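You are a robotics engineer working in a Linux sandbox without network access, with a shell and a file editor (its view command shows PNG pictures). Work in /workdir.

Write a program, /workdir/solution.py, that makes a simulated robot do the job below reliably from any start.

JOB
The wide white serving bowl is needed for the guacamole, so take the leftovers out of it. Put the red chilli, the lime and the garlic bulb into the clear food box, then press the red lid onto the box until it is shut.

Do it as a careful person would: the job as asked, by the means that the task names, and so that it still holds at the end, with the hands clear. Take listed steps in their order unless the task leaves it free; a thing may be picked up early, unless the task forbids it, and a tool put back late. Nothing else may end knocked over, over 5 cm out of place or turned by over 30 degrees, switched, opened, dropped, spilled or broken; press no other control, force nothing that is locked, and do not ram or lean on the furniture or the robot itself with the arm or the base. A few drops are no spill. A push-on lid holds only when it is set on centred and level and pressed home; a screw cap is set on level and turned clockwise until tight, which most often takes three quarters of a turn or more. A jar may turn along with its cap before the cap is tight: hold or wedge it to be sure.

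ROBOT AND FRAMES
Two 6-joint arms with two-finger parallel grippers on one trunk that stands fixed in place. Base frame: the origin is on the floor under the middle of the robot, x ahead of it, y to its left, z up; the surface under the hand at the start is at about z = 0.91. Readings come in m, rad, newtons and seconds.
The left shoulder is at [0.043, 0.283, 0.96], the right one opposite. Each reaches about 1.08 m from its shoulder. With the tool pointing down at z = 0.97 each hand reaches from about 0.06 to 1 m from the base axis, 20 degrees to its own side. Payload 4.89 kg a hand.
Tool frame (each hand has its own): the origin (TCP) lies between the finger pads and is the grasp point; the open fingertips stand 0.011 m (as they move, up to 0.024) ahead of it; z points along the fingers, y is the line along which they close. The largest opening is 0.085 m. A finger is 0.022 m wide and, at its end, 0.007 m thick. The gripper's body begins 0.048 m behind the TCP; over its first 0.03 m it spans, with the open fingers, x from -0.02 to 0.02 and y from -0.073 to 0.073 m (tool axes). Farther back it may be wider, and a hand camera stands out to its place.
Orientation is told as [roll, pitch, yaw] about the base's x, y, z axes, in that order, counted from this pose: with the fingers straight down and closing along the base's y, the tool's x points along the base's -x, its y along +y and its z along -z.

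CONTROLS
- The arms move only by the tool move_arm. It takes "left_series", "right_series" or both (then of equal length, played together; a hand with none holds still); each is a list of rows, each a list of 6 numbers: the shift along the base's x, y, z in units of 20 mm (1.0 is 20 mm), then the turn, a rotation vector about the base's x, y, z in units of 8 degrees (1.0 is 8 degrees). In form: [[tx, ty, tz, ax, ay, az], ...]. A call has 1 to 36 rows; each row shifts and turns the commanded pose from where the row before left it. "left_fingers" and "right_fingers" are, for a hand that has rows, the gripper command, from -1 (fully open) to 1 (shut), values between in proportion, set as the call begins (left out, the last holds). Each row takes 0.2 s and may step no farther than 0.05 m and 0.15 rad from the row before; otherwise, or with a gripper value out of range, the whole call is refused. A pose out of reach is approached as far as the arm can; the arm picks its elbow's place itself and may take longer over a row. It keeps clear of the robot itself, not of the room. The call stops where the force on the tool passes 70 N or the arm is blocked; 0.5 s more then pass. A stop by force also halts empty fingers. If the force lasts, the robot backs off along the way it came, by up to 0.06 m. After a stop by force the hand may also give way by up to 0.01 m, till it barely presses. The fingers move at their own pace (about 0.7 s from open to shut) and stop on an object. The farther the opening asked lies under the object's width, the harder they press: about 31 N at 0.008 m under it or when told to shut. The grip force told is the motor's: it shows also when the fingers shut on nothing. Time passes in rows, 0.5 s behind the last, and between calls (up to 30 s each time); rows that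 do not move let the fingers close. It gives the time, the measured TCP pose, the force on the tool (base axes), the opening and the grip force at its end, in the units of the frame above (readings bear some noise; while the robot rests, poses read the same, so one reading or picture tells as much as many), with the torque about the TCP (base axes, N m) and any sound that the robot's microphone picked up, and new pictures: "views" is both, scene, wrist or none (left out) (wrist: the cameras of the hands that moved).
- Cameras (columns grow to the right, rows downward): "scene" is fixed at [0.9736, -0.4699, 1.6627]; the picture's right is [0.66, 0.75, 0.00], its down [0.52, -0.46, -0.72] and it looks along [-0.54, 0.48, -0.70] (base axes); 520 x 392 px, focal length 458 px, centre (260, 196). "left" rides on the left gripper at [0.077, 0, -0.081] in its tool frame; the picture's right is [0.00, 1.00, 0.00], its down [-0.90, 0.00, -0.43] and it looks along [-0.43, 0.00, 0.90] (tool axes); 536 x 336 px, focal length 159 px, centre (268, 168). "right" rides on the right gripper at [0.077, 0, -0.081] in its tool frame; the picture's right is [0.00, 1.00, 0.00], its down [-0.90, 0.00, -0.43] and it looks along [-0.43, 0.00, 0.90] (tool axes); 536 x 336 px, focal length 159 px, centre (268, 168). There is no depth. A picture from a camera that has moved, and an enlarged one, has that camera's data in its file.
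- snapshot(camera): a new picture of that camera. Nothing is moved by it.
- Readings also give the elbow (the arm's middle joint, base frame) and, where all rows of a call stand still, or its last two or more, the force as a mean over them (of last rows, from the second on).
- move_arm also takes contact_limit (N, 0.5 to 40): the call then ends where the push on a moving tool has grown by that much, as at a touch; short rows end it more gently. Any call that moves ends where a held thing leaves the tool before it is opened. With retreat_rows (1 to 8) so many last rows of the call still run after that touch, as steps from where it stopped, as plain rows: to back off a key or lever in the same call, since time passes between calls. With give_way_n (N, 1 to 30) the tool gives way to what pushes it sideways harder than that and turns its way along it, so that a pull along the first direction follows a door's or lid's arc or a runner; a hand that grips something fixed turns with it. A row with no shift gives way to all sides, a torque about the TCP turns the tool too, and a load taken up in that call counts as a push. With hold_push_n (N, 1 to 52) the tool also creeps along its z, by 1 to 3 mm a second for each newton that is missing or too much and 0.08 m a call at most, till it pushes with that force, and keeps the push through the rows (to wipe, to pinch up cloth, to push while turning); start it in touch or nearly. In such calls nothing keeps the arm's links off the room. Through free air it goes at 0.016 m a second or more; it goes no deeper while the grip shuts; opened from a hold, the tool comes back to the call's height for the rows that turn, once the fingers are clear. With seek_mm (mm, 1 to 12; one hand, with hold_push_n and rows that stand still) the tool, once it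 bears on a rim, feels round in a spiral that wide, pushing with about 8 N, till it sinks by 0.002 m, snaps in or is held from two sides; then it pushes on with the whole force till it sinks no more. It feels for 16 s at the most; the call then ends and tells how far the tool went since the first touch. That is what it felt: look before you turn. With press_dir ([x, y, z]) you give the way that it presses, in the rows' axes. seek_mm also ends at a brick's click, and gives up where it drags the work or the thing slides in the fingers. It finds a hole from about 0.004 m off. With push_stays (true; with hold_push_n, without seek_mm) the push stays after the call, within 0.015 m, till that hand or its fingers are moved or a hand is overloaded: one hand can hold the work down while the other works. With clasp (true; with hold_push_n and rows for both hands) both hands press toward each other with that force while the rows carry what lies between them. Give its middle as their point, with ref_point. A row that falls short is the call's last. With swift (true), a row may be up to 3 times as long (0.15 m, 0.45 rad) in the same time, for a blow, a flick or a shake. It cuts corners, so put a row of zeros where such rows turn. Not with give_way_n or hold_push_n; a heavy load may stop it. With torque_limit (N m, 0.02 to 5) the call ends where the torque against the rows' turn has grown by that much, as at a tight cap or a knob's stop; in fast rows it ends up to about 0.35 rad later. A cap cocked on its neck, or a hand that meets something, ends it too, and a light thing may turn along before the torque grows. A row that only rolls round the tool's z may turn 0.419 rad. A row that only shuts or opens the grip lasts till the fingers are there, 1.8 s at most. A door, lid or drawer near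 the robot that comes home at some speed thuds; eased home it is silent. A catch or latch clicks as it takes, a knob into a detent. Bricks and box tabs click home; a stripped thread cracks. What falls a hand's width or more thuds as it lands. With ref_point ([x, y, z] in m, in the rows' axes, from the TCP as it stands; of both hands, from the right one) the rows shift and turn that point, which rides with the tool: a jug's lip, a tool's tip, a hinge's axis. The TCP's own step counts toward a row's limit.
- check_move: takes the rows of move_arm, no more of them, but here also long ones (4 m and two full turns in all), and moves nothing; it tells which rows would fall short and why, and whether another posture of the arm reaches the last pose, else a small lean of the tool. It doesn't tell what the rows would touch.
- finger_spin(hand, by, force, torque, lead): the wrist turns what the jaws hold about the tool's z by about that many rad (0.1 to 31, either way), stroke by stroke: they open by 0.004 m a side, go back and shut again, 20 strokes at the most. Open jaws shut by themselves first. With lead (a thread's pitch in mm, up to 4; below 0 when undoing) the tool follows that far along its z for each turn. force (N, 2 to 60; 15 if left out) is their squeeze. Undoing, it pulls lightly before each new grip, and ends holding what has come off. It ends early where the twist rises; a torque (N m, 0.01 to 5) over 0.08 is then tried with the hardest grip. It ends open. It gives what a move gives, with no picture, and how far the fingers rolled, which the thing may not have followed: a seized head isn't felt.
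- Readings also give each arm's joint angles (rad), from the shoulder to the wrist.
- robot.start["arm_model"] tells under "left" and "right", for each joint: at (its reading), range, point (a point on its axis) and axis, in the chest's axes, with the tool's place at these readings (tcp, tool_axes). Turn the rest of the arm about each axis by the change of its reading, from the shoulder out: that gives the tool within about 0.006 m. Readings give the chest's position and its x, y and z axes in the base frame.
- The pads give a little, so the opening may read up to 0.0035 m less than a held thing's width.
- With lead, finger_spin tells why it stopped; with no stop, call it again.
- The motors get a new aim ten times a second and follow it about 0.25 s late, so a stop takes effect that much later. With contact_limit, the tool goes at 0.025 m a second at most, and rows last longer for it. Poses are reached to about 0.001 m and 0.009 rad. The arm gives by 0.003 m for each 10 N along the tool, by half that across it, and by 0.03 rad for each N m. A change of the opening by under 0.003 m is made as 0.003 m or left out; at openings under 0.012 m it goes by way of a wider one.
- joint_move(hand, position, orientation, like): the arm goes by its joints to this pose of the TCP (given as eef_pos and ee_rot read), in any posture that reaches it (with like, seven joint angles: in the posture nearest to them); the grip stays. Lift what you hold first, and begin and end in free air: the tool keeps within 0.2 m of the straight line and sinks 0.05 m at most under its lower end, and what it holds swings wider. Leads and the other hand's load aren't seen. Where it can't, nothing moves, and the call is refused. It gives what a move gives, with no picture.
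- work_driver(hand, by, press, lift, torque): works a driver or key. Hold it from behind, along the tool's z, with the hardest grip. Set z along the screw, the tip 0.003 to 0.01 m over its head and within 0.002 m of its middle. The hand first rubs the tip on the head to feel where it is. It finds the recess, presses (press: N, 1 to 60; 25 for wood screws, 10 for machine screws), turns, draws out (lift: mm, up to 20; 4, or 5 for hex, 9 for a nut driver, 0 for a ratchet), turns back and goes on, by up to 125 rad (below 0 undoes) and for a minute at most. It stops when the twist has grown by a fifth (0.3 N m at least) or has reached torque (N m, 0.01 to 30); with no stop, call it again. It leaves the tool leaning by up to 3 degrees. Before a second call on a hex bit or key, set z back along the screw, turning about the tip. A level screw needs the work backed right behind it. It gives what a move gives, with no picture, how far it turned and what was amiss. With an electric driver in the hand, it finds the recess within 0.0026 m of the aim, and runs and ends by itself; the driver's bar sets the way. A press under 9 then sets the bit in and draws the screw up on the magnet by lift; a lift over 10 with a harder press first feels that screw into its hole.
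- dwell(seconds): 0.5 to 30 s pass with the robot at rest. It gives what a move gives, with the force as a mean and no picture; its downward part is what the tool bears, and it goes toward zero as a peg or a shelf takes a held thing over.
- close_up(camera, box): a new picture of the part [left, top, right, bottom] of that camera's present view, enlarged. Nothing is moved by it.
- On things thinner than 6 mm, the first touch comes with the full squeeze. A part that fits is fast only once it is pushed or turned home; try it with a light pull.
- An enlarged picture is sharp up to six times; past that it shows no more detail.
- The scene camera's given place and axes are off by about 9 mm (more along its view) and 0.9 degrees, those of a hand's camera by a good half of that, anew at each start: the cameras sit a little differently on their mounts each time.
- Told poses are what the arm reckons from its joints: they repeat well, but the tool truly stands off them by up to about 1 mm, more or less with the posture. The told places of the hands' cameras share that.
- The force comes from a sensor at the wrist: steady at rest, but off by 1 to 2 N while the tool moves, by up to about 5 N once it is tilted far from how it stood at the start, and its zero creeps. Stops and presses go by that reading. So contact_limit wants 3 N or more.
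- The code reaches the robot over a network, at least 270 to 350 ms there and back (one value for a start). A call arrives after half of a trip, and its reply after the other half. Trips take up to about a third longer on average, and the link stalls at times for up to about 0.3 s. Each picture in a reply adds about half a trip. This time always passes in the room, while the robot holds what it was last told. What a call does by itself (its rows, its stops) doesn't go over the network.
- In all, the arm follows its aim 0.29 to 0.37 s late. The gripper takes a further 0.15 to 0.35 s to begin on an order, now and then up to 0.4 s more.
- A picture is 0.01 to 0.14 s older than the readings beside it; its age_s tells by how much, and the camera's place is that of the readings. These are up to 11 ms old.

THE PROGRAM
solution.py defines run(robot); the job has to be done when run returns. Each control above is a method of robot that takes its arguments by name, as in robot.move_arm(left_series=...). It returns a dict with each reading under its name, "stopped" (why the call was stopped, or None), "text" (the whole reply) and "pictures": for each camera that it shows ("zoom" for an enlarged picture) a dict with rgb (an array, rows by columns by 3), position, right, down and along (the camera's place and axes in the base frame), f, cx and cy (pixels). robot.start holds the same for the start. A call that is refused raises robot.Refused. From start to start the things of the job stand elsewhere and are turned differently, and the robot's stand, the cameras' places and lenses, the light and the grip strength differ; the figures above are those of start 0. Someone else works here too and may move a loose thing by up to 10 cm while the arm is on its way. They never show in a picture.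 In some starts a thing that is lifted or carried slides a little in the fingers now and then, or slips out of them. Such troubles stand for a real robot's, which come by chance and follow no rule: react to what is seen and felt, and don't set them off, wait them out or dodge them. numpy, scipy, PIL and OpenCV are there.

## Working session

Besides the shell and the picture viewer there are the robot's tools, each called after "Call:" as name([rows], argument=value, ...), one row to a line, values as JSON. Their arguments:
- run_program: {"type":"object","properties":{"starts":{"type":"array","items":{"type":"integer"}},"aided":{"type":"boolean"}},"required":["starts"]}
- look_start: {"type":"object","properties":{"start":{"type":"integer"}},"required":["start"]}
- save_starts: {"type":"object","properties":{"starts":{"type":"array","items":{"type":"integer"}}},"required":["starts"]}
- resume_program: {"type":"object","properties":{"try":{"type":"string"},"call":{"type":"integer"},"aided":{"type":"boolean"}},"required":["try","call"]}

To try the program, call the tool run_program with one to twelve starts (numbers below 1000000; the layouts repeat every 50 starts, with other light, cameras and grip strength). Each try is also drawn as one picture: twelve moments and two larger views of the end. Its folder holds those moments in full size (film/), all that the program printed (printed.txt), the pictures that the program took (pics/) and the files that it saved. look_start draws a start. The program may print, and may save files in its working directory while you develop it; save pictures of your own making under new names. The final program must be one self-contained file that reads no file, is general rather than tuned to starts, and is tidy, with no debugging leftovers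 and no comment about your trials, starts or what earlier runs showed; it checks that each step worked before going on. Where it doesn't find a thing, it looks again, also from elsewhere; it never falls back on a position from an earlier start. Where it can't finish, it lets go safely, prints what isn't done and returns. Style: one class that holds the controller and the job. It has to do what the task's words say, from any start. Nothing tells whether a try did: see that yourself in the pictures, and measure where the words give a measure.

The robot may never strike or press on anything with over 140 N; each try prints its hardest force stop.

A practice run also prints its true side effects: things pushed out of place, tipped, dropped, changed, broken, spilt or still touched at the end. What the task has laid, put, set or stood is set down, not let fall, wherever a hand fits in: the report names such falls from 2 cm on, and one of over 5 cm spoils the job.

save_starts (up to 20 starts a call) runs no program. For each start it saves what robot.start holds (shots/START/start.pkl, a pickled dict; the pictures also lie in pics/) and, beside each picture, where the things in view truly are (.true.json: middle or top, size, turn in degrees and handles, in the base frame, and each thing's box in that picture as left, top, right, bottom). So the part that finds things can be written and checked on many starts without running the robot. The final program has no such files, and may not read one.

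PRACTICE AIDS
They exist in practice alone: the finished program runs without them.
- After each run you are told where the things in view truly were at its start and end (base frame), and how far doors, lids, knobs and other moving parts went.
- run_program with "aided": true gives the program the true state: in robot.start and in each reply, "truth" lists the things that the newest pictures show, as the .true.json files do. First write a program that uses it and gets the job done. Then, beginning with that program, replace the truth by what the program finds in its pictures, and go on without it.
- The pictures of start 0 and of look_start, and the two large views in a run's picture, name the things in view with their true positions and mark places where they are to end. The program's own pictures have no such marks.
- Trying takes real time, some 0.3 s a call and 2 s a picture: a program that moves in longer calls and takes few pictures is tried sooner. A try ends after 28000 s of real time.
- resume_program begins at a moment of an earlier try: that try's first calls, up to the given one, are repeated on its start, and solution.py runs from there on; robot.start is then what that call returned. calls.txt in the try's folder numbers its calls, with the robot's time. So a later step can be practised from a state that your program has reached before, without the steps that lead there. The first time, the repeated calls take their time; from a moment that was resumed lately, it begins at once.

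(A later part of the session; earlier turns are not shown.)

```bash
cd /workdir && sed -n 420,800p main.py
```

```text
        grey = np.log(rgb + 6).mean(-1)
        level = cv2.GaussianBlur(grey * bare, (0, 0), 4) / (cv2.GaussianBlur(bare, (0, 0), 4) + 1e-4)
        return np.clip(cv2.GaussianBlur(grey, (0, 0), 0.8) - level, -0.08, 0.08) * bare, bare

    @staticmethod
    def match_patches(first, second, reach, half=14):
        """Rows of (cell in the first texture, matching cell in the second), to a fraction of a cell."""
        covered, edge, pairs = cv2.blur(first[1] * second[1], (2 * half + 1,) * 2), half + reach, []
        for i, j in product(*(range(edge, size - edge, half) for size in covered.shape)):
            if covered[i, j] < 0.9:
                continue
            fit = cv2.matchTemplate(second[0][i - edge:i + edge + 1, j - edge:j + edge + 1],
                                    first[0][i - half:i + half + 1, j - half:j + half + 1], cv2.TM_CCOEFF_NORMED)
            a, b = np.unravel_index(fit.argmax(), fit.shape)
            if fit[a, b] < 0.55 or not (0 < a < 2 * reach and 0 < b < 2 * reach):
                continue
            before, after = fit[[a - 1, a], [b, b - 1]], fit[[a + 1, a], [b, b + 1]]
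            bend = 2 * fit[a, b] - before - after
            if bend.min() > 0.03:
                pairs.append([(i, j), (i + a - reach, j + b - reach) + (after - before) / bend / 2])
        return np.array(pairs).reshape(-1, 2, 2)

    def calibrate(self, hand, pictures):
        """Finds how the camera sits on its mount, so that the counter's pattern coincides in all pictures."""
        x, y, _ = np.mean([picture["position"] for picture in pictures], 0)
        spacing = 0.0015
        grid = self.grid((x - 0.25, x + 0.4, y - 0.35, y + 0.35), spacing, COUNTER)
        views = [self.view(hand, picture) for picture in pictures]
        red, yellow, bright = self.colours(np.vstack([self.sample(view.rgb, self.project(view, grid)) for view in views]), 1.5)
        beige = (bright > 3.9) & (yellow > np.percentile(yellow[bright > 3.9], 60) - 0.15) & (red < 0.4)
        self.tone[hand] = Record(red=np.median(red[beige]), yellow=np.median(yellow[beige]), bright=np.median(bright[beige]))
        for reach, scale in ((15, 0.001), (4, 0.0004), (3, 0.0003)):
            views = [self.view(hand, picture) for picture in pictures]
            textures = [self.counter_texture(view, grid) for view in views]
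            links = []
            for a, b in combinations(range(len(views)), 2):
                points = grid[0, 0] + np.pad(self.match_patches(textures[a], textures[b], reach) * spacing, ((0, 0), (0, 0), (0, 1)))
                links.append((a, self.project(views[a], points[:, 0]), b, self.project(views[b], points[:, 1])))

            def misfit(mount):
                seen = [self.view(hand, picture, mount) for picture in pictures]
                gaps = [self.on_plane(seen[a], at_a, COUNTER) - self.on_plane(seen[b], at_b, COUNTER) for a, at_a, b, at_b in links]
                return np.append(np.vstack(gaps)[:, :2], 0.02 * mount)

            for loss in ("soft_l1", "cauchy"):
                result = least_squares(misfit, self.mount[hand], loss=loss, f_scale=scale, x_scale=0.01)
                self.mount[hand] = result.x
        return len(result.fun) > 400 and np.median(abs(result.fun)) < 0.0006

    # ------------------------------------------------------------------ finding the box, the bowl and the lid

    def contrast(self, name, view):
        """An image that rises where one leaves the thing, and where that image can be trusted."""
        red, yellow, bright = self.colours(view.rgb, 0.7)
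        tone = self.tone[view.camera]
        if name == "lid":
            rgb = cv2.GaussianBlur(view.rgb.astype(np.float32), (0, 0), 0.6)
            image, usable = (rgb[..., 1] - rgb[..., 0]) / (rgb.sum(-1) + 15) * 0.8, rgb.max(-1) > 0.3 * np.exp(tone.bright)
        else:
            image, usable = yellow, (bright > tone.bright - 1.1) & (red < tone.red + 0.42) & (red > tone.red - 0.25)
        return image, cv2.erode(usable.astype(np.float32), np.ones((3, 3)))

    def search(self, name, views, area, height=None):
        """The place and turn within `area` where the thing's outline best meets the edges in the views."""
        spacing, shape = 0.003, SHAPES[name]
        points, normals = self.outline(*shape.outline)
        half = int(np.abs(points).max() * 1.15 / spacing) + 1
        height = shape.z if height is None else height
        grid = self.grid(np.array(area) + half * spacing * np.array([-1, 1, -1, 1]), spacing, height + shape.levels[-1][1] / 2)
        field, count = 0, 0
        for view in views:
            image, usable = (self.sample(layer, self.project(view, grid)) for layer in self.contrast(name, view))
            usable = cv2.erode((usable > 0.99).astype(np.float32), np.ones((3, 3)))
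            slope = np.stack(np.gradient(cv2.GaussianBlur(image, (0, 0), 0.8)), -1)
            field = field + slope / np.sqrt((slope ** 2).sum(-1, keepdims=True) + 0.012 ** 2) * usable[..., None]
            count = count + usable
        field /= np.maximum(count, max(1, len(views) / 3))[..., None]
        best = Record(score=-1)
        for yaw in np.radians([0] if name == "bowl" else np.arange(0, 180, 4)):
            axes = self.turn(yaw * UP)
            kernel = np.zeros((2 * half + 1, 2 * half + 1, 2), np.float32)
            np.add.at(kernel, tuple(np.round((points @ axes.T)[:, :2].T / spacing).astype(int) + half), (normals @ axes.T)[:, :2] / len(points))
            scores = sum(cv2.filter2D(field[..., k], -1, kernel[..., k]) for k in (0, 1))[half:-half, half:-half]
            i, j = np.unravel_index(scores.argmax(), scores.shape)
            if scores[i, j] > best.score:
                best = Record(score=scores[i, j], position=np.append(grid[i + half, j + half, :2], height), axes=axes)
        return best

    def trace_edges(self, name, view, layers, position, axes, reach):
        """Looks for the thing's edge across its expected silhouette."""
        points, normals = self.outline(*SHAPES[name].outline)
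        levels = np.stack([points - inset * normals + height * UP for inset, height in SHAPES[name].levels])
        sights = self.unit(levels @ axes.T + position - view.origin)
        outward, tangent = normals @ axes.T, np.cross(UP, normals) @ axes.T
        across = np.cross(tangent, sights[0])
        across *= np.sign((across * outward).sum(-1, keepdims=True))
        model = levels[(sights * across).sum(-1).argmax(0), np.arange(len(points))]
        world = model @ axes.T + position
        pixels = self.project(view, world)
        along = self.project(view, world + 0.001 * tangent) - pixels
        normal = self.unit(along[:, ::-1] * (1, -1))
        normal *= np.sign((normal * (self.project(view, world + 0.001 * across) - pixels)).sum(-1, keepdims=True))
        scale = np.linalg.norm(world - view.origin, axis=1) / view.f
        width = round(2 * max(1.5, 0.0007 / np.median(scale)))
        span = int(2 * max(reach / np.median(scale), 2)) + width
        steps = np.arange(-span, span + 1) / 2
        lines = pixels[:, None] + steps[:, None] * normal[:, None]
        profile = np.mean([self.sample(layers[0], lines + k * along[:, None]) for k in np.linspace(-1, 1, 5)], 0)
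        usable = cv2.erode((self.sample(layers[1], lines) > 0.99).astype(np.uint8), np.ones((1, 2 * width + 1))) > 0
        usable[:, :width] = usable[:, -width:] = False
        rise = np.where(usable, cv2.filter2D(profile, -1, np.sign(np.arange(-width, width + 1.0))[None] / width), -1)
        peak = np.clip(rise.argmax(1), 1, len(steps) - 2)
        before, top, after = (rise[np.arange(len(points)), peak + k] for k in (-1, 0, 1))
        found = (top > 0.045) & (before > -1) & (after > -1)
        offset = steps[peak] + (after - before) / np.maximum(2 * top - before - after, 1e-6) / 4
        return Record(view=view, model=model[found], pixels=(pixels + offset[:, None] * normal)[found], normal=normal[found],
                      scale=scale[found], facing=normals[found], in_sight=usable[:, span].sum())

    def fit_outline(self, name, views, start, free=(0, 1, 5), stiffness=0.02):
        """Refines a pose on the silhouette, in the `free` ones of its three shifts and three turns."""
        layers = [self.contrast(name, view) for view in views]
        free, change = list(free), np.zeros(len(free))

        def moved(values):
            full = np.zeros(6)
            full[free] = values
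            return start.position + full[:3], self.turn(full[3:]) @ start.axes

        def misfit(values):
            position, axes = moved(values)
            gaps = [((edge.pixels - self.project(edge.view, edge.model @ axes.T + position)) * edge.normal).sum(-1) * edge.scale for edge in edges]
            return np.concatenate([*gaps, values * stiffness])

        for reach in (0.008, 0.005, 0.003, 0.0015):
            edges = [self.trace_edges(name, view, layer, *moved(change), reach) for view, layer in zip(views, layers)]
            result = least_squares(misfit, change, loss="cauchy", f_scale=reach / 5, x_scale=0.01)
            change = result.x
        facing = np.vstack([edge.facing for edge in edges])[abs(result.fun[:-len(free)]) < (0.002 if name == "bowl" else 0.001), :2]
        share = len(facing) / max(1, sum(edge.in_sight for edge in edges))
        position, axes = moved(change)
        return Record(position=position, axes=axes, share=share, sure=share > 0.55 and len(facing) > 50 and np.linalg.eigvalsh(facing.T @ facing)[0] > 10)

    def rough_lid(self, view):
        """The lid's pose in any attitude, roughly, from the outline of the largest red patch."""
        red, _, bright = self.colours(view.rgb, 1.0)
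        tone, best = self.tone[view.camera], Record(error=np.inf)
        mask = cv2.morphologyEx((red > tone.red + 0.5).astype(np.uint8), cv2.MORPH_OPEN, self.disc(7))
        hiding = cv2.dilate(((bright < tone.bright - 1.5) & (mask == 0)).astype(np.uint8), self.disc(9), borderType=cv2.BORDER_CONSTANT, borderValue=1)
        for contour in sorted(cv2.findContours(mask, cv2.RETR_EXTERNAL, cv2.CHAIN_APPROX_NONE)[0], key=cv2.contourArea)[-1:]:
            pixels = contour[::len(contour) // 150 + 1, 0]
            pixels = pixels[hiding[pixels[:, 1], pixels[:, 0]] == 0] + 0.5
            if len(pixels) < 30:
                break
            flat, rays = self.on_plane(view, pixels, COUNTER + 0.04), self.rays(view, pixels)
            yaw = self.heading(np.linalg.svd(flat - flat.mean(0), full_matrices=False)[2][0])

            def placed(values):
                return Record(position=values[:3], axes=self.turn(values[5] * UP) @ self.turn(np.append(values[3:5], 0)))

            def misfit(values):
                lid = placed(values)
                normal = lid.axes[:, 2]
                return self.outward("lid", view.origin + rays * (((lid.position - view.origin) @ normal + 0.009) / (rays @ normal))[:, None], lid)

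            for tilt in ((0, 0), (0.7, 0), (-0.7, 0), (0, 0.4), (0, -0.4)):
                result = least_squares(misfit, [*flat.mean(0), *tilt, yaw], loss="soft_l1", f_scale=0.002, x_scale=[0.01] * 3 + [0.2] * 3, max_nfev=40)
                if result.cost < best.error and COUNTER - 0.015 < result.x[2] < BOWL_RIM + 0.02:
                    best = placed(result.x)
                    best.error = result.cost
        return best if np.isfinite(best.error) else None

    def fits(self, name, view, area):
        """Yields poses that the thing may have in the view. The lid need not lie flat on the counter."""
        old = self.things.get(name)
        if old is not None and abs(old.position[2] - SHAPES[name].z) < 1e-6:
            yield self.fit_outline(name, [view], old)
        yield self.fit_outline(name, [view], self.search(name, [view], area))
        for start in (old, self.rough_lid(view)) if name == "lid" else ():
            if start is not None:
                found = self.fit_outline(name, [view], start, range(6))
                if found.position[2] < COUNTER + 0.004:
                    flat = Record(position=np.append(found.position[:2], COUNTER), axes=self.turn(self.heading(found.axes[:, 0]) * UP))
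                    found = self.fit_outline(name, [view], flat)
                yield found

    def detect(self, name, view, area=WORK_AREA):
        """Updates a thing's pose if the view shows it within the area."""
        best = Record(share=0)
        for found in self.fits(name, view, area):
            if found.sure and found.share > best.share:
                best = found
            if best.share > 0.85:
                break
        if best.share:
            self.update(name, best)
        return best.share > 0

    def measure(self, name, view):
        """Updates a thing's pose if the view shows it near where it was."""
        x, y, _ = self.things[name].position
        return self.detect(name, view, (x - 0.05, x + 0.05, y - 0.05, y + 0.05))

    def update(self, name, found):
        """Notes a new pose, with the same end ahead as before; what lies in a vessel goes with it."""
        old = self.things.get(name)
        if old is not None:
            if old.axes[:, 0] @ found.axes[:, 0] < 0:
                found.axes = found.axes @ self.turn(np.pi * UP)
            for key, food in self.foods.items():
                if self.vessel_at(food.centre) == name:
                    self.foods[key] = self.carried(self.within(food, old.position, old.axes), found.position, found.axes)
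        self.things[name] = found

    def survey(self, hands, first=None):
        """Yields views of the whole counter from one place after another."""
        places = [(0.55, 0.0), (0.55, 0.27), (0.55, -0.27), (0.75, 0.2), (0.75, -0.2), (0.42, 0.15), (0.42, -0.15), (0.6, 0.48), (0.6, -0.48)]
        for x, y in places if first is None else [first[:2], *places]:
            hand = "left" if y >= 0 else "right"
            if hand not in hands:
                hand = hands[0]
                if SIDE[hand] * y < -0.3:
                    continue
            self.look_down(hand, np.array([x, y]), COUNTER + 0.32, yaw=0)
            yield self.view(hand, self.snapshot(hand))

    def locate(self, name, hand, hands=tuple(SIDE)):
        """Measures a thing from above, looking round for it if it is not where it was; gives the view."""
        others = self.survey(hands)
        while True:
            for _ in range(2 if name in self.things else 0):
                self.look_down(hand, self.things[name].position, max(self.things[name].position[2] + 0.18, BOWL_RIM + 0.13))
                view = self.close_up(hand, self.things[name].position, SHAPES[name].outline[0] + 0.02)
                if self.measure(name, view):
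                    return view
                if not self.detect(name, self.view(hand, self.snapshot(hand))):
                    break
            if not any(self.detect(name, view) for view in others):
                raise RuntimeError(f"the {name} was not found")

    # ------------------------------------------------------------------ finding the foods

    def facing_view(self, view, point, radius):
        """The view redrawn as if aimed straight at a point, at a fixed scale there."""
        along = self.unit(point - view.origin)
        right = self.unit(np.cross(view.axes[:, 1], along))
        half = int(radius / FOOD_PIXEL)
        aimed = Record(camera=view.camera, origin=view.origin, axes=np.column_stack([right, np.cross(along, right), along]),
                       f=np.linalg.norm(point - view.origin) / FOOD_PIXEL, centre=np.array([half, half], float))
        pixels = np.stack(np.meshgrid(*[np.arange(2 * half) + 0.5] * 2), -1)
        aimed.rgb = self.sample(view.rgb, self.project(view, view.origin + self.rays(aimed, pixels)))
        return aimed

    def food_blobs(self, name, view, in_bowl):
        """Outlines of the patches that have the food's colour, and a mask of what may hide a part of them."""
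        tone = self.tone[view.camera]
        red, yellow, bright = (layer - level for layer, level in zip(self.colours(view.rgb, 1.0), (tone.red, tone.yellow, tone.bright)))
        masks = {"chilli": red > 0.5, "lime": (red < -0.1) & (0.5 * yellow - 0.75 * red > 0.08)}
        hiding = bright < -1.5
        for other, mask in masks.items():
            hiding = (hiding & ~mask) if other == name else (hiding | mask)
        if name not in masks:
            pink = red - 0.3 * yellow
            hiding |= (red < -0.2) | (bright < -1.2) | (pink > 0.13)
            outlines = self.round_patches((red if in_bowl else np.clip(pink, -0.03, 0.06)) + 0.02 * bright, hiding)
            insides = [cv2.fillPoly(np.zeros(pink.shape, np.uint8), [outline], 1) > 0 for outline in outlines]
            return [outline for outline, inside in zip(outlines, insides)
                    if inside.sum() * FOOD_PIXEL ** 2 > 0.0011 and np.median(pink[inside]) > 0.018 and np.median(yellow[inside]) < -0.15], hiding
        mask = binary_fill_holes(masks[name]).astype(np.uint8)
        mask = cv2.morphologyEx(mask, cv2.MORPH_OPEN, self.disc(3 if name == "chilli" else 21))
        contours = cv2.findContours(mask, cv2.RETR_EXTERNAL, cv2.CHAIN_APPROX_NONE)[0]
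        return [contour[:, 0] for contour in contours if 0.0004 < cv2.contourArea(contour) * FOOD_PIXEL ** 2 < 0.0045], hiding

    @staticmethod
    def disc(size):
        return cv2.getStructuringElement(cv2.MORPH_ELLIPSE, (size, size))

    def round_patches(self, layer, hiding):
        """Outlines of the patches of the garlic's size in which a layer is higher than round about."""
        usable = cv2.erode((~hiding).astype(np.float32), self.disc(5))
        layer = cv2.GaussianBlur(layer * usable, (0, 0), 2) / (cv2.GaussianBlur(usable, (0, 0), 2) + 1e-4)
        radius = RADIUS["garlic bulb"] / FOOD_PIXEL
        span = np.arange(-int(1.45 * radius), int(1.45 * radius) + 1)
        distance = np.hypot(*np.meshgrid(span, span)) / radius
        means = []
        for zone, least in ((distance < 0.85, 0.5), ((distance > 1.12) & (distance < 1.45), 0.25)):
            share, total = (cv2.filter2D(image, -1, zone / zone.sum(), borderType=cv2.BORDER_CONSTANT) for image in (usable, layer * usable))
            means.append(np.where(share > least, total / (share + 1e-6), np.nan))
        score = np.nan_to_num(means[0] - means[1])
        rows, columns = np.indices(score.shape)
        outlines = []
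        while score.max() > 0.012 and len(outlines) < 3:
            i, j = np.unravel_index(score.argmax(), score.shape)
            distance = np.hypot(rows - i, columns - j) / radius
            mask = (layer > (means[0][i, j] + means[1][i, j]) / 2) & (usable > 0) & (distance < 1.4)
            contours = cv2.findContours(cv2.morphologyEx(mask.astype(np.uint8), cv2.MORPH_OPEN, self.disc(25)), cv2.RETR_EXTERNAL, cv2.CHAIN_APPROX_NONE)[0]
            outlines += [contour[:, 0] for contour in sorted(contours, key=cv2.contourArea)[-1:]]
            score[distance < 1.2] = 0
        return outlines

    def fit_food(self, name, origin, rays, free, start, held):
        """Fits the food's balls to rays along its outline, of which the `free` ones graze it and the others may hit it.

        The food is taken to rest on what is under it or, if it is held, to be near `start`.
        """
        shown = FOODS[name][:, 0] <= CHILLI_RED_END
        side = self.unit(np.cross(UP, start.axis))

        def placed(values):
            return Record(centre=values[:3], axis=self.unit(start.axis + values[3] * side + values[4] * UP), bow=start.bow + values[5] * side)

        def gaps(food):
            centres, radii = self.balls(name, food)
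            if name == "chilli":
                radii = radii * (1 - CHILLI_FLATNESS * min(1, (np.cross(food.bow, rays[0]) ** 2).sum()))
            distances = (np.linalg.norm(np.cross(centres[shown] - origin, rays[:, None]), axis=-1) - radii[shown]).min(1)
            return np.where(free, distances, np.maximum(distances, 0))

        def misfit(values):
            food = placed(values)
            if held:
                prior = [*(0.6 * (food.centre - start.centre)), *(0.01 * (food.axis - start.axis))]
            else:
                prior = [food.centre[2] - self.resting_height(name, food.centre), 0.025 * food.axis[2], 1e-4 * values[3]]
            prior += [0.0003 * values[5], 0.02 * max(0, np.linalg.norm(food.bow) - 1.1)]
            distances = gaps(food)
            return np.append(np.sign(distances) * 0.0015 * np.sqrt(np.log1p((distances / 0.0015) ** 2)), 1.2 * np.array(prior))

        food = placed(least_squares(misfit, np.append(start.centre, [0, 0, 0]), x_scale=[0.01, 0.01, 0.01, 0.3, 0.3, 1], max_nfev=40).x)
        food.error = np.minimum(abs(gaps(food)), 0.005).sum() / free.sum()
        return food

    def spot(self, name, view, point, radius, held=None):
        """The food's pose if the view shows it within `radius` of a point, else None."""
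        view = self.facing_view(view, point, radius + HALF_LENGTH[name] + 0.02)
        in_bowl = self.vessel_at(point) == "bowl"
        outlines, hiding = self.food_blobs(name, view, in_bowl)
        hiding = cv2.dilate(hiding.astype(np.uint8), self.disc(11)) > 0
        found = []
        for outline in outlines:
            pixels = outline[np.linspace(0, len(outline) - 1, 90).astype(int)]
            free = ~hiding[pixels[:, 1], pixels[:, 0]]
            if free.mean() < max(0.3, 70 / len(outline)) * min(1, radius / 0.025):
                continue
            flat = self.on_plane(view, pixels + 0.5, point[2])
            flat = self.on_plane(view, pixels + 0.5, self.resting_height(name, flat.mean(0)))
            axis = np.linalg.svd(flat - flat.mean(0), full_matrices=False)[2][0]
            bows = (-0.6, 0.6) if name == "chilli" else (0,)
            starts = [Record(centre=flat.mean(0) + 0.008 * way, axis=way, bow=bow * np.cross(UP, way)) for way in (axis, -axis) for bow in bows]
            for start in starts if held is None else [held]:
                found.append(self.fit_food(name, view.origin, self.rays(view, pixels + 0.5), free, start, held is not None))
        found = [food for food in found if food.error < (0.003 if name == "garlic bulb" else 0.0024) and np.linalg.norm((food.centre - point)[:2]) < radius]
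        if held is None:
            found = [food for food in found if (self.vessel_at(food.centre) == "bowl") == in_bowl
                     and -0.008 < food.centre[2] - self.resting_height(name, food.centre) < 0.05]
        return min(found, key=lambda food: food.error, default=None)

    def note_foods(self, vessel, hand):
        """Notes the foods that the camera sees in a vessel."""
        middle = np.append(self.things[vessel].position[:2], COUNTER + 0.025)
        view = self.close_up(hand, middle, 0.095)
        seen = {name: self.spot(name, view, middle, 0.085) for name in FOODS if self.held is None or name != self.held.name}
        seen = {name: food for name, food in seen.items() if food is not None and self.vessel_at(food.centre) == vessel}
        self.foods.update(seen)
        return seen

    def inspect(self, vessel, hand):
        self.locate(vessel, hand)
        return self.note_foods(vessel, hand)

    def find_food(self, name, first, set_down=False):
        """Looks for a food in the vessels, beginning with `first`, then on the counter, then all over again from other sides.

        A food that has just been set down in the box and is in neither vessel's picture lies hidden where it was put.
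        """
        last = self.foods.pop(name, None)
        for turn in (0, 1.3):
            for vessel in sorted(INSIDES, key=lambda vessel: vessel != first):
                self.inspect(vessel, "left")
                if name not in self.foods and turn:
                    middle = self.middle_yaw("left", self.things[vessel].position)
                    yaw = self.yaw_and_tilt("left", *self.aim["left"])[0]
```

```bash
cd /workdir && sed -n 800,1100p main.py
```

```text
                    yaw = self.yaw_and_tilt("left", *self.aim["left"])[0]
                    self.look_down("left", self.things[vessel].position, BOWL_RIM + 0.13, yaw - np.copysign(turn, yaw - middle))
                    self.note_foods(vessel, "left")
                if name in self.foods:
                    return
            if not set_down and self.search_counter(name, last and last.centre):
                return
        if not set_down:
            raise RuntimeError(f"the {name} was not found")
        self.foods[name] = last

    def search_counter(self, name, lost_at):
        """Looks over the open counter, first where the food was last, and confirms each find from close above."""
        for view in self.survey(tuple(SIDE), lost_at):
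            under = np.append(view.origin[:2], COUNTER + 0.02)
            for offset in product((-0.13, 0, 0.13), (-0.13, 0, 0.13), (0,)):
                food = None if self.vessel_at(under + offset) == "bowl" else self.spot(name, view, under + offset, 0.13)
                if food is not None:
                    hand = self.handiest(food.centre, view.camera)
                    self.look_down(hand, food.centre, BOWL_RIM + 0.13)
                    food = self.spot(name, self.close_up(hand, food.centre, 0.09), food.centre, 0.04)
                if food is not None:
                    self.foods[name] = food
                    return True
        return False

    # ------------------------------------------------------------------ handling the foods

    @staticmethod
    def tilts(*degrees):
        """Level rotation vectors of these sizes in many directions, and no tilt at all."""
        return [np.zeros(3)] + [np.radians(size) * np.array([np.cos(way), np.sin(way), 0])
                                for size in degrees for way in np.arange(0, 2 * np.pi, np.pi / (4 if size < 20 else 6))]

    @staticmethod
    def extent(name, food, way):
        """How far a food's body reaches from its middle line in a direction."""
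        return (FOODS[name][:, 2] + (name != "chilli") * FOODS[name][:, 0] * (food.axis @ way)).max()

    @staticmethod
    def point_on(name, food, along):
        return food.centre + along * food.axis + np.interp(along, *FOODS[name].T[:2]) * food.bow

    def room_at(self, name, position, axes, width, opening):
        """The least clearance of the hand as it comes down round a food and closes on it, or the reverse."""
        points = np.vstack([self.hand_points(width), *(self.hand_points(opening) - back * UP for back in (0, 0.012, 0.024))])
        return self.clearance(points @ axes.T + position + 0.003 * UP, self.vessel_at(position), name).min()

    def can_approach(self, hand, position, axes):
        return all(self.reaches(hand, position - back * axes[:, 2], axes) for back in (0, APPROACH))

    def plan_grasp(self, name, hand):
        """The grasp within reach that keeps the hand clearest of the vessel and the other foods."""
        food = self.foods[name]
        thin, ahead = name == "chilli", self.heading(food.axis)
        if thin:
            turns, tilts = (0, np.pi), np.radians([*product((0, -7, 7, -15, 15), (0, -10, 10, -20, 20, -30, 30), (0,))])
            holds = [*product((0.004, 0.012, 0.019, 0.026), (GRASP_DEPTH[name],), (0.01, 0.016))]
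        else:
            turns, tilts = np.arange(0, 2 * np.pi, np.pi / 12), self.tilts(8, 16, 28)
            holds = [*product((0,), (GRASP_DEPTH[name],), (0.013, 0.024))]
        best = Record(score=-np.inf)
        for turn, tilt in product(turns, tilts):
            axes = self.attitude(ahead + turn, self.turn(ahead * UP) @ tilt)
            width = 2 * self.extent(name, food, axes[:, 1])
            awkward = 0.004 * np.linalg.norm(tilt) + 0.25 * width + 0.012 * thin * np.linalg.norm(tilt)
            awkward += 0.0003 * abs(self.yaw_and_tilt(hand, food.centre, axes)[0] - self.middle_yaw(hand, food.centre))
            for along, depth, spare in holds:
                position = self.point_on(name, food, along) - (self.tip_ahead(width) - depth) * axes[:, 2]
                score, opening = 0.1 * spare - 0.08 * abs(along - 0.024) - awkward, min(width + spare, MAX_OPENING)
                if score + GRASP_ROOM > best.score and self.can_approach(hand, position, axes):
                    room = self.room_at(name, position, axes, width, opening)
                    if score + min(room, GRASP_ROOM) > best.score:
                        best = Record(score=score + min(room, GRASP_ROOM), position=position, axes=axes, opening=opening, width=width, room=room)
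        if not np.isfinite(best.score):
            raise RuntimeError(f"the {name} is out of reach")
        return best

    def squeeze(self, name, hand, width):
        """Closes the fingers in steps until they press hard enough; tells whether something of this width is between them."""
        steps, enough = SQUEEZES[name]
        for step in steps:
            self.set_fingers(hand, width + step)
            if self.grip_force(hand) < enough:
                self.move(hand, self.aim[hand])
            if self.grip_force(hand) >= enough:
                break
        return self.grip_force(hand) > 2

    def pick(self, name, hand, grasp):
        """Takes a food up, after a last look that it has not moved; tells whether it is in the hand."""
        food, axes, back = self.foods[name], grasp.axes, APPROACH * grasp.axes[:, 2]
        self.travel(hand, grasp.position - back, axes, opening=grasp.opening)
        seen = self.spot(name, self.close_up(hand, food.centre, 0.08), food.centre, 0.012)
        if seen is None:
            return False
        trim = (seen.centre - food.centre) * (0.5, 0.5, 0)
        food.centre, position = food.centre + trim, grasp.position + trim
        if self.move(hand, (position - back, axes), (position - back / 8, axes), step=0.005, touch=4):
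            self.move(hand, (position, axes), step=0.0015, touch=3)
        if (position - self.pose(hand)[0]) @ axes[:, 2] < 0.005:
            if self.squeeze(name, hand, grasp.width):
                self.held = Record(name=name, hand=hand, pose=self.within(food, *self.pose(hand)), taken_at=self.aim[hand])
                self.shift(hand, -back, step=0.012)
                if self.still_holding():
                    return True
            self.set_fingers(hand, grasp.opening)
        self.move(hand, (position - back, axes), step=0.012)
        return False

    def set_aside(self, wanted, hand):
        """Moves a food that crowds another round the bowl's axis, so that it comes to rest as it did before."""
        point = self.point_on(wanted, self.foods[wanted], 0.024 * (wanted == "chilli"))
        grasps = {name: self.plan_grasp(name, hand) for name, food in self.foods.items() if name != wanted and self.vessel_at(food.centre) == "bowl"}
        name = max(grasps, key=lambda name: min(grasps[name].room, GRASP_ROOM) - 0.25 * (np.linalg.norm(self.foods[name].centre - point) - RADIUS[name]))
        centre, grasp = self.foods[name].centre, grasps[name]
        middle, best = self.things["bowl"].position, Record(score=-np.inf)
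        for angle in np.radians(np.arange(50, 311, 10)):
            spin = self.turn(angle * UP)
            position, place = (middle + spin @ (spot - middle) for spot in (grasp.position, centre))
            room = min(self.room_at(name, position, spin @ grasp.axes, grasp.width, grasp.width + RELEASE_GAP), self.food_clearance(place, name) - RADIUS[name])
            score = np.linalg.norm(place - point) + 6 * min(room, 0.002)
            if score > best.score and self.can_approach(hand, position, spin @ grasp.axes):
                best = Record(score=score, spin=spin)
        if not np.isfinite(best.score) or not self.pick(name, hand, grasp):
            return
        position, axes = self.held.taken_at
        position, axes = middle + best.spin @ (position - middle), best.spin @ axes
        self.move(hand, (position - APPROACH * axes[:, 2], axes))
        if self.still_holding():
            self.move(hand, (position - 0.002 * UP, axes), step=0.005, touch=3)
            self.release()
            self.move(hand, (position - APPROACH * axes[:, 2], axes), step=0.012)

    def release(self):
        if self.still_holding():
            self.set_fingers(self.held.hand, self.opening(self.held.hand) + RELEASE_GAP)
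        self.held = None

    def let_go(self):
        """Puts whatever is held back where it was taken."""
        if self.still_holding():
            hand, (position, axes) = self.held.hand, self.held.taken_at
            self.travel(hand, *self.reachable(hand, position - APPROACH * axes[:, 2], axes))
            self.move(hand, (position - 0.003 * UP, axes), step=0.005, touch=3)
            self.release()
            self.shift(hand, -0.04 * axes[:, 2], step=0.012)

    def still_holding(self):
        """Checks the grip, and notes where the hand is in case the load has left it."""
        held = self.held
        if held is None:
            return False
        if held.name in FOODS:
            self.foods[held.name] = self.carried(held.pose, *self.pose(held.hand))
        else:
            self.things["lid"] = self.lid_in_hand(*self.pose(held.hand))
        if self.grip_force(held.hand) < 0.5 or self.opening(held.hand) < 0.006:
            self.held = None
        return self.held is not None

    def relief(self, ignore, margin):
        """A function that tells how low a rigid set of points can come over places in the box, keeping a margin sideways."""
        x, y, _ = self.things["box"].position
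        grid = self.grid((x - 0.16, x + 0.16, y - 0.16, y + 0.16), 0.001, 0)
        heights = np.where(self.outward("bowl", grid) < 0.008, BOWL_RIM, np.interp(self.outward("box", grid) + margin, *INSIDES["box"].T))
        for name, food in self.foods.items():
            for centre, radius in zip(*self.balls(name, food)) if name != ignore else ():
                inside = (radius + margin / 2) ** 2 - ((grid - centre)[..., :2] ** 2).sum(-1)
                heights = np.where(inside > 0, np.maximum(heights, centre[2] + np.sqrt(abs(inside))), heights)

        def lowest(points, places):
            cells = np.round((places[:, None, :2] + points[:, :2] - grid[0, 0, :2]) / 0.001).astype(int).clip(0, min(heights.shape) - 1)
            return (heights[cells[..., 0], cells[..., 1]] - points[:, 2]).max(1)

        return lowest

    def underside(self, name, food):
        """Points on the lower half of a food, from its middle."""
        centres, radii = self.balls(name, food)
        dips, ways = ((0.1, 0.8), 4) if name == "chilli" else ((0, 0.3, 0.6, 0.9, 1.2), 14)
        rays = [(np.cos(dip) * np.cos(way), np.cos(dip) * np.sin(way), -np.sin(dip))
                for dip in dips for way in self.heading(food.axis) + np.arange(ways) * 2 * np.pi / ways] + [(0, 0, -1)]
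        return (centres[::2, None] + radii[::2, None, None] * np.array(rays)).reshape(-1, 3) - food.centre

    def worth(self, name, food, offsets):
        """How well places in the box suit a food: the chilli belongs with its back to a side, the lime at the chilli's thick end."""
        along, across = self.things["box"].axes.T[:2]
        if name == "chilli":
            return 1.5 * np.minimum(offsets @ across * np.copysign(1, food.bow @ across), 0.008)
        if name == "lime" and "chilli" in self.foods:
            toward_stem = offsets @ self.foods["chilli"].axis
            return 0.15 * toward_stem + 3 * np.minimum(toward_stem - 0.012, 0)
        return 0.1 * abs(offsets @ along)

    def plan_release(self):
        """Where and how to set the held food down: lowest in the box, flat on its floor, and leaving room for what follows."""
        held, box = self.held, self.things["box"]
        name, thin = held.name, held.name == "chilli"
        opening = self.opening(held.hand) + RELEASE_GAP
        hand_points = self.hand_points(opening) - held.pose.centre
        lowest, snug = self.relief(name, 0.003), self.relief(name, 0.001)
        local = self.grid((-0.004, 0.005, -0.016, 0.017) if thin else (-0.044, 0.045, -0.012, 0.013), 0.002, 0).reshape(-1, 3)
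        places = box.position + local @ box.axes.T
        turns = [-self.heading(TOOL_DOWN @ held.pose.axis)] if thin else np.pi / 2 + np.radians([0, -15, 15, -30, 30])
        best = Record(cost=np.inf)
        for turn, flip, tilt in product(turns, (0, np.pi), self.tilts(8, 16, 24, 34)):
            axes = self.attitude(self.heading(box.axes[:, 0]) + turn + flip, box.axes @ tilt)
            food = self.carried(held.pose, 0, axes)
            food_points = self.underside(name, food)
            resting = snug(food_points, places)
            heights = np.maximum(lowest(hand_points @ axes.T, places) + 0.002, resting)
            fall, perch = (level + food_points[:, 2].min() - BOX_FLOOR for level in (heights, resting))
            costs = fall + 2 * np.maximum(fall - 0.012, 0) + 1.5 * perch + 0.008 * np.linalg.norm(tilt) - self.worth(name, food, places - box.position)
            costs += 0.1 * thin * np.linalg.norm(np.cross(food.axis, box.axes[:, 0]))
            costs += 0.0005 * abs(self.yaw_and_tilt(held.hand, box.position, axes)[0] - self.yaw_and_tilt(held.hand, *self.aim[held.hand])[0])
            k = costs.argmin()
            position = np.append(places[k, :2], heights[k]) - axes @ held.pose.centre
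            over = position + (BOX_RIM + 0.015 - BOX_FLOOR - fall[k]) * UP
            if costs[k] < best.cost and self.reaches(held.hand, position, axes) and self.reaches(held.hand, over, axes):
                best = Record(cost=costs[k], position=position, over=over, axes=axes, opening=opening, fall=fall[k], perch=perch[k], local=local[k])
        if not np.isfinite(best.cost):
            raise RuntimeError("the box is out of reach")
        return best

    def check_grip(self):
        """Measures how the held food lies between the fingers."""
        held = self.held
        position, axes = self.pose(held.hand)
        expected = self.carried(held.pose, position, axes)
        seen = self.spot(held.name, self.close_up(held.hand, expected.centre, HALF_LENGTH[held.name] + 0.02), expected.centre, 0.03, expected)
        if seen is not None:
            held.pose = self.within(seen, position, axes)

    def place(self):
        """Sets the held food down in the box; tells whether it stayed in the hand until then."""
        hand = self.held.hand
        for tries_left in reversed(range(4)):
            release = self.plan_release()
            self.look_down(hand, self.things["box"].position, BOX_RIM + 0.19, self.yaw_and_tilt(hand, release.position, release.axes)[0])
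            if self.still_holding():
                self.inspect("box", hand)
            if not self.still_holding():
                return False
            self.check_grip()
            release, box = self.plan_release(), self.things["box"]
            self.travel(hand, release.over, release.axes)
            if not self.still_holding():
                return False
            in_place = self.measure("box", self.close_up(hand, box.position, 0.1)) and np.linalg.norm(self.things["box"].position - box.position) < 0.004
            if not in_place and (self.things["box"] is not box or self.detect("box", self.view(hand, self.snapshot(hand)))):
                continue
            self.move(hand, (release.position, release.axes), step=0.004, touch=3)
            held_on = self.still_holding()
            if held_on and self.pose(hand)[0][2] - release.position[2] + release.fall < (0.022 if tries_left else 0.04):
                self.release()
            self.move(hand, (release.over, release.axes), step=0.01)
            if self.held is None:
                return held_on
        raise RuntimeError(f"there was no way to set the {self.held.name} down in the box")

    def plan_tuck(self, name, hand, way):
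        """The push that brings a food against the box's wall in this direction, with the fingertips as low as there is room for."""
        food, box, thin = self.foods[name], self.things["box"], name == "chilli"
        slack, opening = TUCKED[name] - way @ (food.centre - box.position), 0.03 * thin
        lead = self.extent(name, food, way) + (FINGER_HALF_WIDTH if thin else 0.013)
        starts = food.centre - (lead + np.arange(0.002, 0.022, 0.001))[:, None] * way
        ends = food.centre + (np.linspace(-0.002, slack, 6) - lead)[:, None] * way
        lowest, rest = self.relief(None, 0.002), self.relief(name, 0.002)
        best = Record(cost=np.inf)
        for flip, tilt in product((-np.pi / 2, np.pi / 2), self.tilts(6, 12, 24)):
            axes = self.attitude(self.heading(box.axes[:, 0]) + flip, box.axes @ tilt)
            tip = self.tip_ahead(opening) * axes[:, 2]
            points = self.hand_points(opening) @ axes.T - tip
            heights = np.maximum(lowest(points, starts), rest(points, ends).max()) + 0.002
            heights = np.maximum(heights, BOX_FLOOR + RADIUS[name] - 0.009)
            k = (heights - 0.2 * np.minimum(np.arange(len(starts)) * 0.001, 0.005)).argmin()
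            start, end = (np.append(place[:2], heights[k]) - tip for place in (starts[k], ends[-1]))
            over = start + (BOX_RIM + 0.02 - heights[k]) * UP
            cost = heights[k] + 3 * max(0, heights[k] - food.centre[2]) + 0.01 * np.linalg.norm(tilt) + 0.2 * slack - 0.007 * food.bow @ way
            cost += 0.0003 * abs(self.yaw_and_tilt(hand, start, axes)[0] - self.yaw_and_tilt(hand, *self.aim[hand])[0])
            if cost < best.cost and all(self.reaches(hand, position, axes) for position in (over, start, end)):
                best = Record(cost=cost, way=way, over=over, start=start, end=end, axes=axes, opening=opening, above=heights[k] - food.centre[2])
        return best

    def tuck(self, name, tolerance):
        """Pushes the chilli to a side of the box, its back to the wall if it can, or the lime to an end; tells whether it pushed."""
        food, box, thin = self.foods[name], self.things["box"], name == "chilli"
        across, offset = box.axes[:, int(thin)], food.centre - box.position
        if TUCKED[name] - abs(across @ offset) + 0.03 * thin * abs(across @ food.axis) < tolerance:
            return False
        hand = self.handiest(food.centre + 0.07 * UP, "left")
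        push = min((self.plan_tuck(name, hand, way) for way in (across, -across) if way @ offset >= -0.012 * thin), key=lambda push: push.cost)
        if not np.isfinite(push.cost) or push.above > 0.6 * RADIUS[name]:
            return False
        self.travel(hand, push.over, push.axes, opening=push.opening)
        self.move(hand, (push.start, push.axes), step=0.004, touch=3)
        if self.pose(hand)[0][2] < push.start[2] + 0.004:
            self.move(hand, (np.append(push.end[:2], self.aim[hand][0][2]), push.axes), step=0.002, touch=4)
            self.shift(hand, -0.003 * push.way)
        self.shift(hand, (push.over[2] - self.aim[hand][0][2]) * UP, step=0.015)
```

```bash
cd /workdir && sed -n 1100,1370p main.py
```

```text
        self.shift(hand, (push.over[2] - self.aim[hand][0][2]) * UP, step=0.015)
        return True

    def carrier(self, name):
        """The left hand, unless the right one is much nearer to the farther of the food and the box."""
        far = {hand: max(np.linalg.norm((point - self.base[hand])[:2]) for point in (self.foods[name].centre, self.things["box"].position)) for hand in SIDE}
        return "right" if far["left"] > max(0.9, far["right"] + 0.03) else "left"

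    def pack(self, name):
        """Brings one food into the box and moves it aside there if others are to follow."""
        self.find_food(name, "bowl")
        room_needed = -0.002
        for _ in range(10):
            if self.vessel_at(self.foods[name].centre) == "box":
                break
            hand, picked = self.carrier(name), False
            grasp = self.plan_grasp(name, hand)
            crowded = sum(self.vessel_at(self.foods[other].centre) == "bowl" for other in self.foods) > 1 and self.vessel_at(grasp.position) == "bowl"
            if crowded and grasp.room < room_needed:
                self.set_aside(name, hand)
                room_needed = min(room_needed, -0.001) - 0.001
            else:
                picked = self.pick(name, hand, grasp)
                room_needed = 0.001
            self.find_food(name, "box" if picked else "bowl", picked and self.place())
        if self.vessel_at(self.foods[name].centre) != "box":
            raise RuntimeError(f"the {name} could not be moved")
        self.undone.remove(name)
        for tolerance in (0.004, 0.011, 0.011) if name in TUCKED else ():
            box, centre = self.things["box"], self.foods[name].centre
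            if not self.tuck(name, tolerance):
                break
            self.find_food(name, "box", True)
            if np.linalg.norm(self.things["box"].position - box.position) > 0.004 or np.linalg.norm(self.foods[name].centre - centre) < 0.003:
                break

    # ------------------------------------------------------------------ handling the lid

    @staticmethod
    def tool_for(grip, lid):
        """The tool's pose when it has a grip, given in the lid's frame, on the lid in this pose."""
        return lid.position + lid.axes @ grip.position, lid.axes @ grip.axes

    def seat(self, end):
        """The pose of the lid on the box's rim, turned by `end` against the box."""
        box = self.things["box"]
        return Record(position=np.append(box.position[:2], BOX_RIM), axes=box.axes @ self.turn(end * UP))

    def off_seat(self):
        """How far the lid's corners lie from their places on the box, sideways and in height."""
        lid, corners = self.things["lid"], np.array([*product((-0.07, 0.07), (-0.035, 0.035), (0,))])
        seat = self.seat(np.pi * (lid.axes[:, 0] @ self.things["box"].axes[:, 0] < 0))
        gaps = lid.position - seat.position + corners @ (lid.axes - seat.axes).T
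        return np.linalg.norm(gaps[:, :2], axis=1).max(), gaps[:, 2].max()

    def plan_pinch(self, view, avoid):
        """The hand and the grip on a long side of the lid's rim that let it be taken up and laid on the box most upright."""
        lid, best = self.things["lid"], Record(cost=np.inf)
        beside = self.grid((-0.03, 0.03, 0.06, 0.09), 0.0015, 0) @ lid.axes.T
        for hand, side, flip, lean, end in product(SIDE, (-1, 1), (0, np.pi), np.radians([0, -8, 8, -16, 16, -24, 24]), (0, np.pi)):
            axes = self.attitude(flip, (0, lean, 0))
            tip = np.array([0, side * LID_GRIP, LID_PANEL + FINGER_HALF_WIDTH * abs(np.sin(lean))])
            grip = Record(position=tip - self.tip_ahead(LID_OPENING) * axes[:, 2], axes=axes)
            poses = [self.tool_for(grip, lid), self.tool_for(grip, self.seat(end))]
            if not all(self.reaches(hand, position + lift * UP, axes) for position, axes in poses for lift in (0, 0.025)):
                continue
            yaws = [self.yaw_and_tilt(hand, *pose)[0] for pose in poses]
            cost = 4 * abs(lean) + 0.2 * abs(yaws[1] - yaws[0]) + 0.6 * (side == avoid)
            cost += 0.3 * (1 - self.counter_texture(view, lid.position + side * beside)[1].mean())
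            cost += 40 * max(0, 0.006 - self.clearance(self.hand_points(LID_OPENING) @ poses[0][1].T + poses[0][0], None).min())
            for yaw, (position, _) in zip(yaws, poses):
                cost += np.linalg.norm(position - self.base[hand]) + 0.04 * abs(yaw - self.middle_yaw(hand, position))
            if cost < best.cost:
                best = Record(cost=cost, hand=hand, side=side, grip=grip, end=end)
        if not np.isfinite(best.cost):
            raise RuntimeError("no hand reaches both the lid and the box")
        return best

    def reachable(self, hand, position, axes):
        """The pose itself or, if the arm is too short for it, the same place with the tool leaning."""
        if self.reaches(hand, position, axes):
            return position, axes
        return self.leaning_pose(hand, position, self.yaw_and_tilt(hand, position, axes)[0])

    def take_lid(self, pinch):
        """Pinches the lid's rim, with the inner finger on its panel; tells whether the rim is between the fingers."""
        hand, lid = pinch.hand, self.things["lid"]
        position, axes = self.tool_for(pinch.grip, lid)
        self.make_room(hand, self.things["box"].position)
        self.travel(hand, *self.reachable(hand, position + 0.07 * lid.axes[:, 2], axes), opening=LID_OPENING)
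        if not self.measure("lid", self.view(hand, self.snapshot(hand))) or np.linalg.norm(self.things["lid"].position - lid.position) > 0.015:
            return False
        lid = self.things["lid"]
        (position, axes), normal = self.tool_for(pinch.grip, lid), lid.axes[:, 2]
        depth = 0.004 if lid.position[2] == COUNTER else 0.002
        self.move(hand, (position + 0.045 * normal, axes))
        if self.move(hand, (position + 0.008 * normal, axes), step=0.005, touch=4):
            self.move(hand, (position - depth * normal, axes), step=0.0012, touch=3)
            self.set_fingers(hand, 0)
            if abs(self.opening(hand) - LID_RIM_WIDTH) < 0.003:
                self.held = Record(name="lid", hand=hand, grip=pinch.grip, taken_at=self.aim[hand])
                return True
            self.set_fingers(hand, LID_OPENING)
        self.shift(hand, 0.04 * normal, step=0.012)
        return False

    def lid_in_hand(self, position, axes):
        """The pose of the held lid when the tool has this pose."""
        turned = axes @ self.held.grip.axes.T
        return Record(position=position - turned @ self.held.grip.position, axes=turned)

    def carry_lid(self, lid):
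        """Brings the held lid level to a pose over the box; it stays low until it has to rise for the box or the bowl."""
        hand, grip = self.held.hand, self.held.grip
        start = self.lid_in_hand(*self.aim[hand])
        yaws = [self.yaw_and_tilt(hand, *self.tool_for(grip, pose))[0] for pose in (start, lid)]
        rim = self.outline(*SHAPES["lid"].outline, 0.01)[0]
        height = COUNTER + 0.025 if start.position[2] < COUNTER + 0.004 else max(start.position[2], BOX_RIM + 0.015)
        goals, last = [], start
        for part in np.linspace(0, 1, 2 + int(max(np.linalg.norm(lid.position - start.position) / 0.025, abs(yaws[1] - yaws[0]) / 0.1))):
            pose = Record(position=start.position + part * (lid.position - start.position),
                          axes=self.turn((min(1, part / 0.7) - 1) * (yaws[1] - yaws[0]) * UP) @ lid.axes)
            box_gap, bowl_gap = (self.outward(name, pose.position + rim @ pose.axes.T).min() for name in ("box", "bowl"))
            needed = BOWL_RIM + 0.015 if bowl_gap < 0.008 else BOX_RIM + 0.015 if box_gap < 0.025 or bowl_gap < 0.06 else 0
            stations, height = [last, pose] if needed > height or part == 0 else [pose], max(height, needed)
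            goals += [self.reachable(hand, *self.tool_for(grip, Record(position=np.append(at.position[:2], height), axes=at.axes))) for at in stations]
            last = pose
        self.move(hand, *goals, step=0.03)

    def check_pinch(self, view):
        """Measures how the lid lies between the fingers; tells whether it is seen there."""
        position, axes = self.pose(self.held.hand)
        found = self.fit_outline("lid", [view], self.lid_in_hand(position, axes), range(6))
        if found.sure:
            self.held.grip = Record(position=(position - found.position) @ found.axes, axes=found.axes.T @ axes)
        return found.sure

    def lay_lid(self, end):
        """Lays the held lid on the box, aligned by a picture that shows both."""
        held, hand = self.held, self.held.hand
        for spread in (1, 1, 1.7, 1.7):
            box, beside = self.things["box"], self.seat(end)
            position, axes = self.tool_for(held.grip, beside)
            beside.position += spread * (0.45 * (beside.position - position) - 0.018 * axes[:, 0]) * (1, 1, 0)
            self.carry_lid(beside)
            if not self.still_holding():
                return
            view = self.view(hand, self.snapshot(hand))
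            if self.measure("box", view):
                if self.check_pinch(view) and np.linalg.norm(self.things["box"].position - box.position) < 0.012:
                    break
            elif not self.detect("box", view):
                self.locate("box", hand, (hand,))
        else:
            return self.let_go()
        position, axes = self.tool_for(held.grip, self.seat(end))
        self.move(hand, (np.append(position[:2], self.aim[hand][0][2] - 0.005), axes), (position + 0.001 * UP, axes), step=0.012)
        self.trim(hand, 0.0015)
        self.release()
        self.shift(hand, 0.025 * UP, step=0.012)

    def nudge_lid(self, hand):
        """Pushes a lid that hangs askew from its low side, so that its high side drops over the rim too; tells whether it pushed."""
        lid, box = self.things["lid"], self.things["box"]
        slope, offset = lid.axes[:, 2] @ box.axes, (lid.position - box.position) @ box.axes
        k = 0 if abs(slope[0]) > 0.02 and abs(slope[1]) < 0.1 else 1
        way = -box.axes[:, k] * np.copysign(1, slope[k] if abs(slope[k]) > 0.02 else offset[k])
        half = SHAPES["lid"].outline[k]
        edge = lid.position - half * way + (0.003 - half * abs(slope[k])) * UP
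        hand, best = self.handiest(edge - 0.02 * way + 0.06 * UP, hand), Record(cost=np.inf)
        for flip, tilt in product((0, np.pi), self.tilts(8, 16, 26)):
            axes = self.attitude(self.heading(way) + flip, box.axes @ tilt)
            opening = 0.06 if k and abs(axes[2, 1]) < 0.01 else 0.01
            points = self.hand_points(opening) @ axes.T
            tips = points[points[:, 2] < points[:, 2].min() + 0.016]
            touching = edge - np.cross(UP, way) * (tips @ np.cross(UP, way)).mean() - way * (tips @ way).max() - UP * tips[:, 2].min()
            start = touching - 0.006 * way
            cost = 20 * np.linalg.norm(tilt) + abs(self.yaw_and_tilt(hand, start, axes)[0] - self.yaw_and_tilt(hand, *self.aim[hand])[0])
            clear = np.maximum(self.outward("bowl", start + points), (start + points)[:, 2] - BOWL_RIM).min() > 0.005
            if cost < best.cost and clear and self.reaches(hand, start + 0.04 * UP, axes):
                best = Record(cost=cost, start=start, touching=touching, axes=axes, opening=opening)
        if not np.isfinite(best.cost):
            return False
        self.travel(hand, best.start + 0.04 * UP, best.axes, opening=best.opening)
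        if self.move(hand, (best.start, best.axes), step=0.004, touch=3):
            push = max(0.002, (box.position - lid.position) @ way) + 0.0015
            self.move(hand, (best.touching + push * way, best.axes), step=0.0015, touch=8)
            self.shift(hand, -0.004 * way)
        self.shift(hand, 0.04 * UP, step=0.015)
        return True

    def press_lid(self, hand):
        """Presses on the middle of the lid with shut fingers; tells whether it snapped home and stays there with the hand away."""
        middle = np.append(self.things["lid"].position[:2], LID_SHUT + LID_PANEL)
        yaw = self.yaw_and_tilt(hand, *self.aim[hand])[0]
        axes = self.leaning_pose(hand, middle + 0.03 * UP, yaw, self.tip_ahead(0) * UP)[1]
        position = middle - self.tip_ahead(0) * axes[:, 2] + FINGER_HALF_WIDTH * abs(axes[2, 0]) * UP
        self.travel(hand, position + 0.03 * UP, axes, opening=0)
        self.heard = ""
        self.move(hand, (position - 0.025 * UP, axes), step=0.002, touch=LID_FORCE)
        home = self.pose(hand)[0][2] < position[2] + 0.003 and "snap" in self.heard
        self.move(hand, (position + 0.03 * UP, axes), step=0.008)
        if home:
            self.park(hand)
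        return home and "pop" not in self.heard

    def close_box(self):
        """Lays the lid on the box, eases it over the rim and presses it; takes it up again if it slips away or will not snap."""
        hand, avoid, remedies, nudges_left = "right", 0, [], 8
        for _ in range(24):
            if "lid" in self.things:
                hand = self.handiest(self.things["lid"].position + 0.05 * UP, hand)
            view = self.locate("lid", hand)
            sideways, height = self.off_seat()
            if not (sideways < 0.016 and -0.016 < height < 0.014):
                remedies = []
            if not remedies:
                pinch = self.plan_pinch(view, avoid)
                hand, avoid = pinch.hand, pinch.side
                if self.take_lid(pinch):
                    self.lay_lid(pinch.end)
                    avoid, remedies = 0, ["nudge", "nudge", "press", "nudge", "press"]
            elif remedies[0] == "nudge" and height > -0.005 and nudges_left and self.nudge_lid(hand):
                remedies, nudges_left = remedies[1:], nudges_left - 1
            elif self.press_lid(hand):
                self.undone.remove("lid")
                return
            else:
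                remedies = remedies[remedies.index("press") + 1:]
        raise RuntimeError("the lid would not shut")

    # ------------------------------------------------------------------ the job

    def look_around(self):
        """Calibrates the hand cameras on the counter's pattern and gets a first fix on the box, the bowl and the lid."""
        pictures = {hand: [self.robot.start["pictures"][hand]] for hand in SIDE}
        for stations in LOOKOUTS:
            for x, y, height, yaw in stations:
                self.play({hand: self.path(hand, [(np.array([x, side * y, COUNTER + height]), self.attitude(side * yaw))], 0.045) for hand, side in SIDE.items()})
                for hand in SIDE:
                    pictures[hand].append(self.snapshot(hand))
            if all([self.calibrate(hand, pictures[hand]) for hand in SIDE]):
                break
        views = [self.view(hand, picture) for hand in SIDE for picture in pictures[hand]]
        for name in SHAPES:
            found = self.search(name, views, WORK_AREA)
            if found.score > 0.55:
                self.things[name] = self.fit_outline(name, views, found)
        for name in INSIDES:
            if name not in self.things:
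                self.locate(name, "left")

    def run(self):
        try:
            self.look_around()
            for name in FOODS:
                self.pack(name)
            self.close_box()
        except (RuntimeError, self.robot.Refused) as trouble:
            print(f"Stopped, because {trouble}. Not done: {', '.join(self.undone)}.")
            self.let_go()
        for hand in SIDE:
            self.park(hand)


def run(robot):
    LeftoverPacker(robot).run()
```

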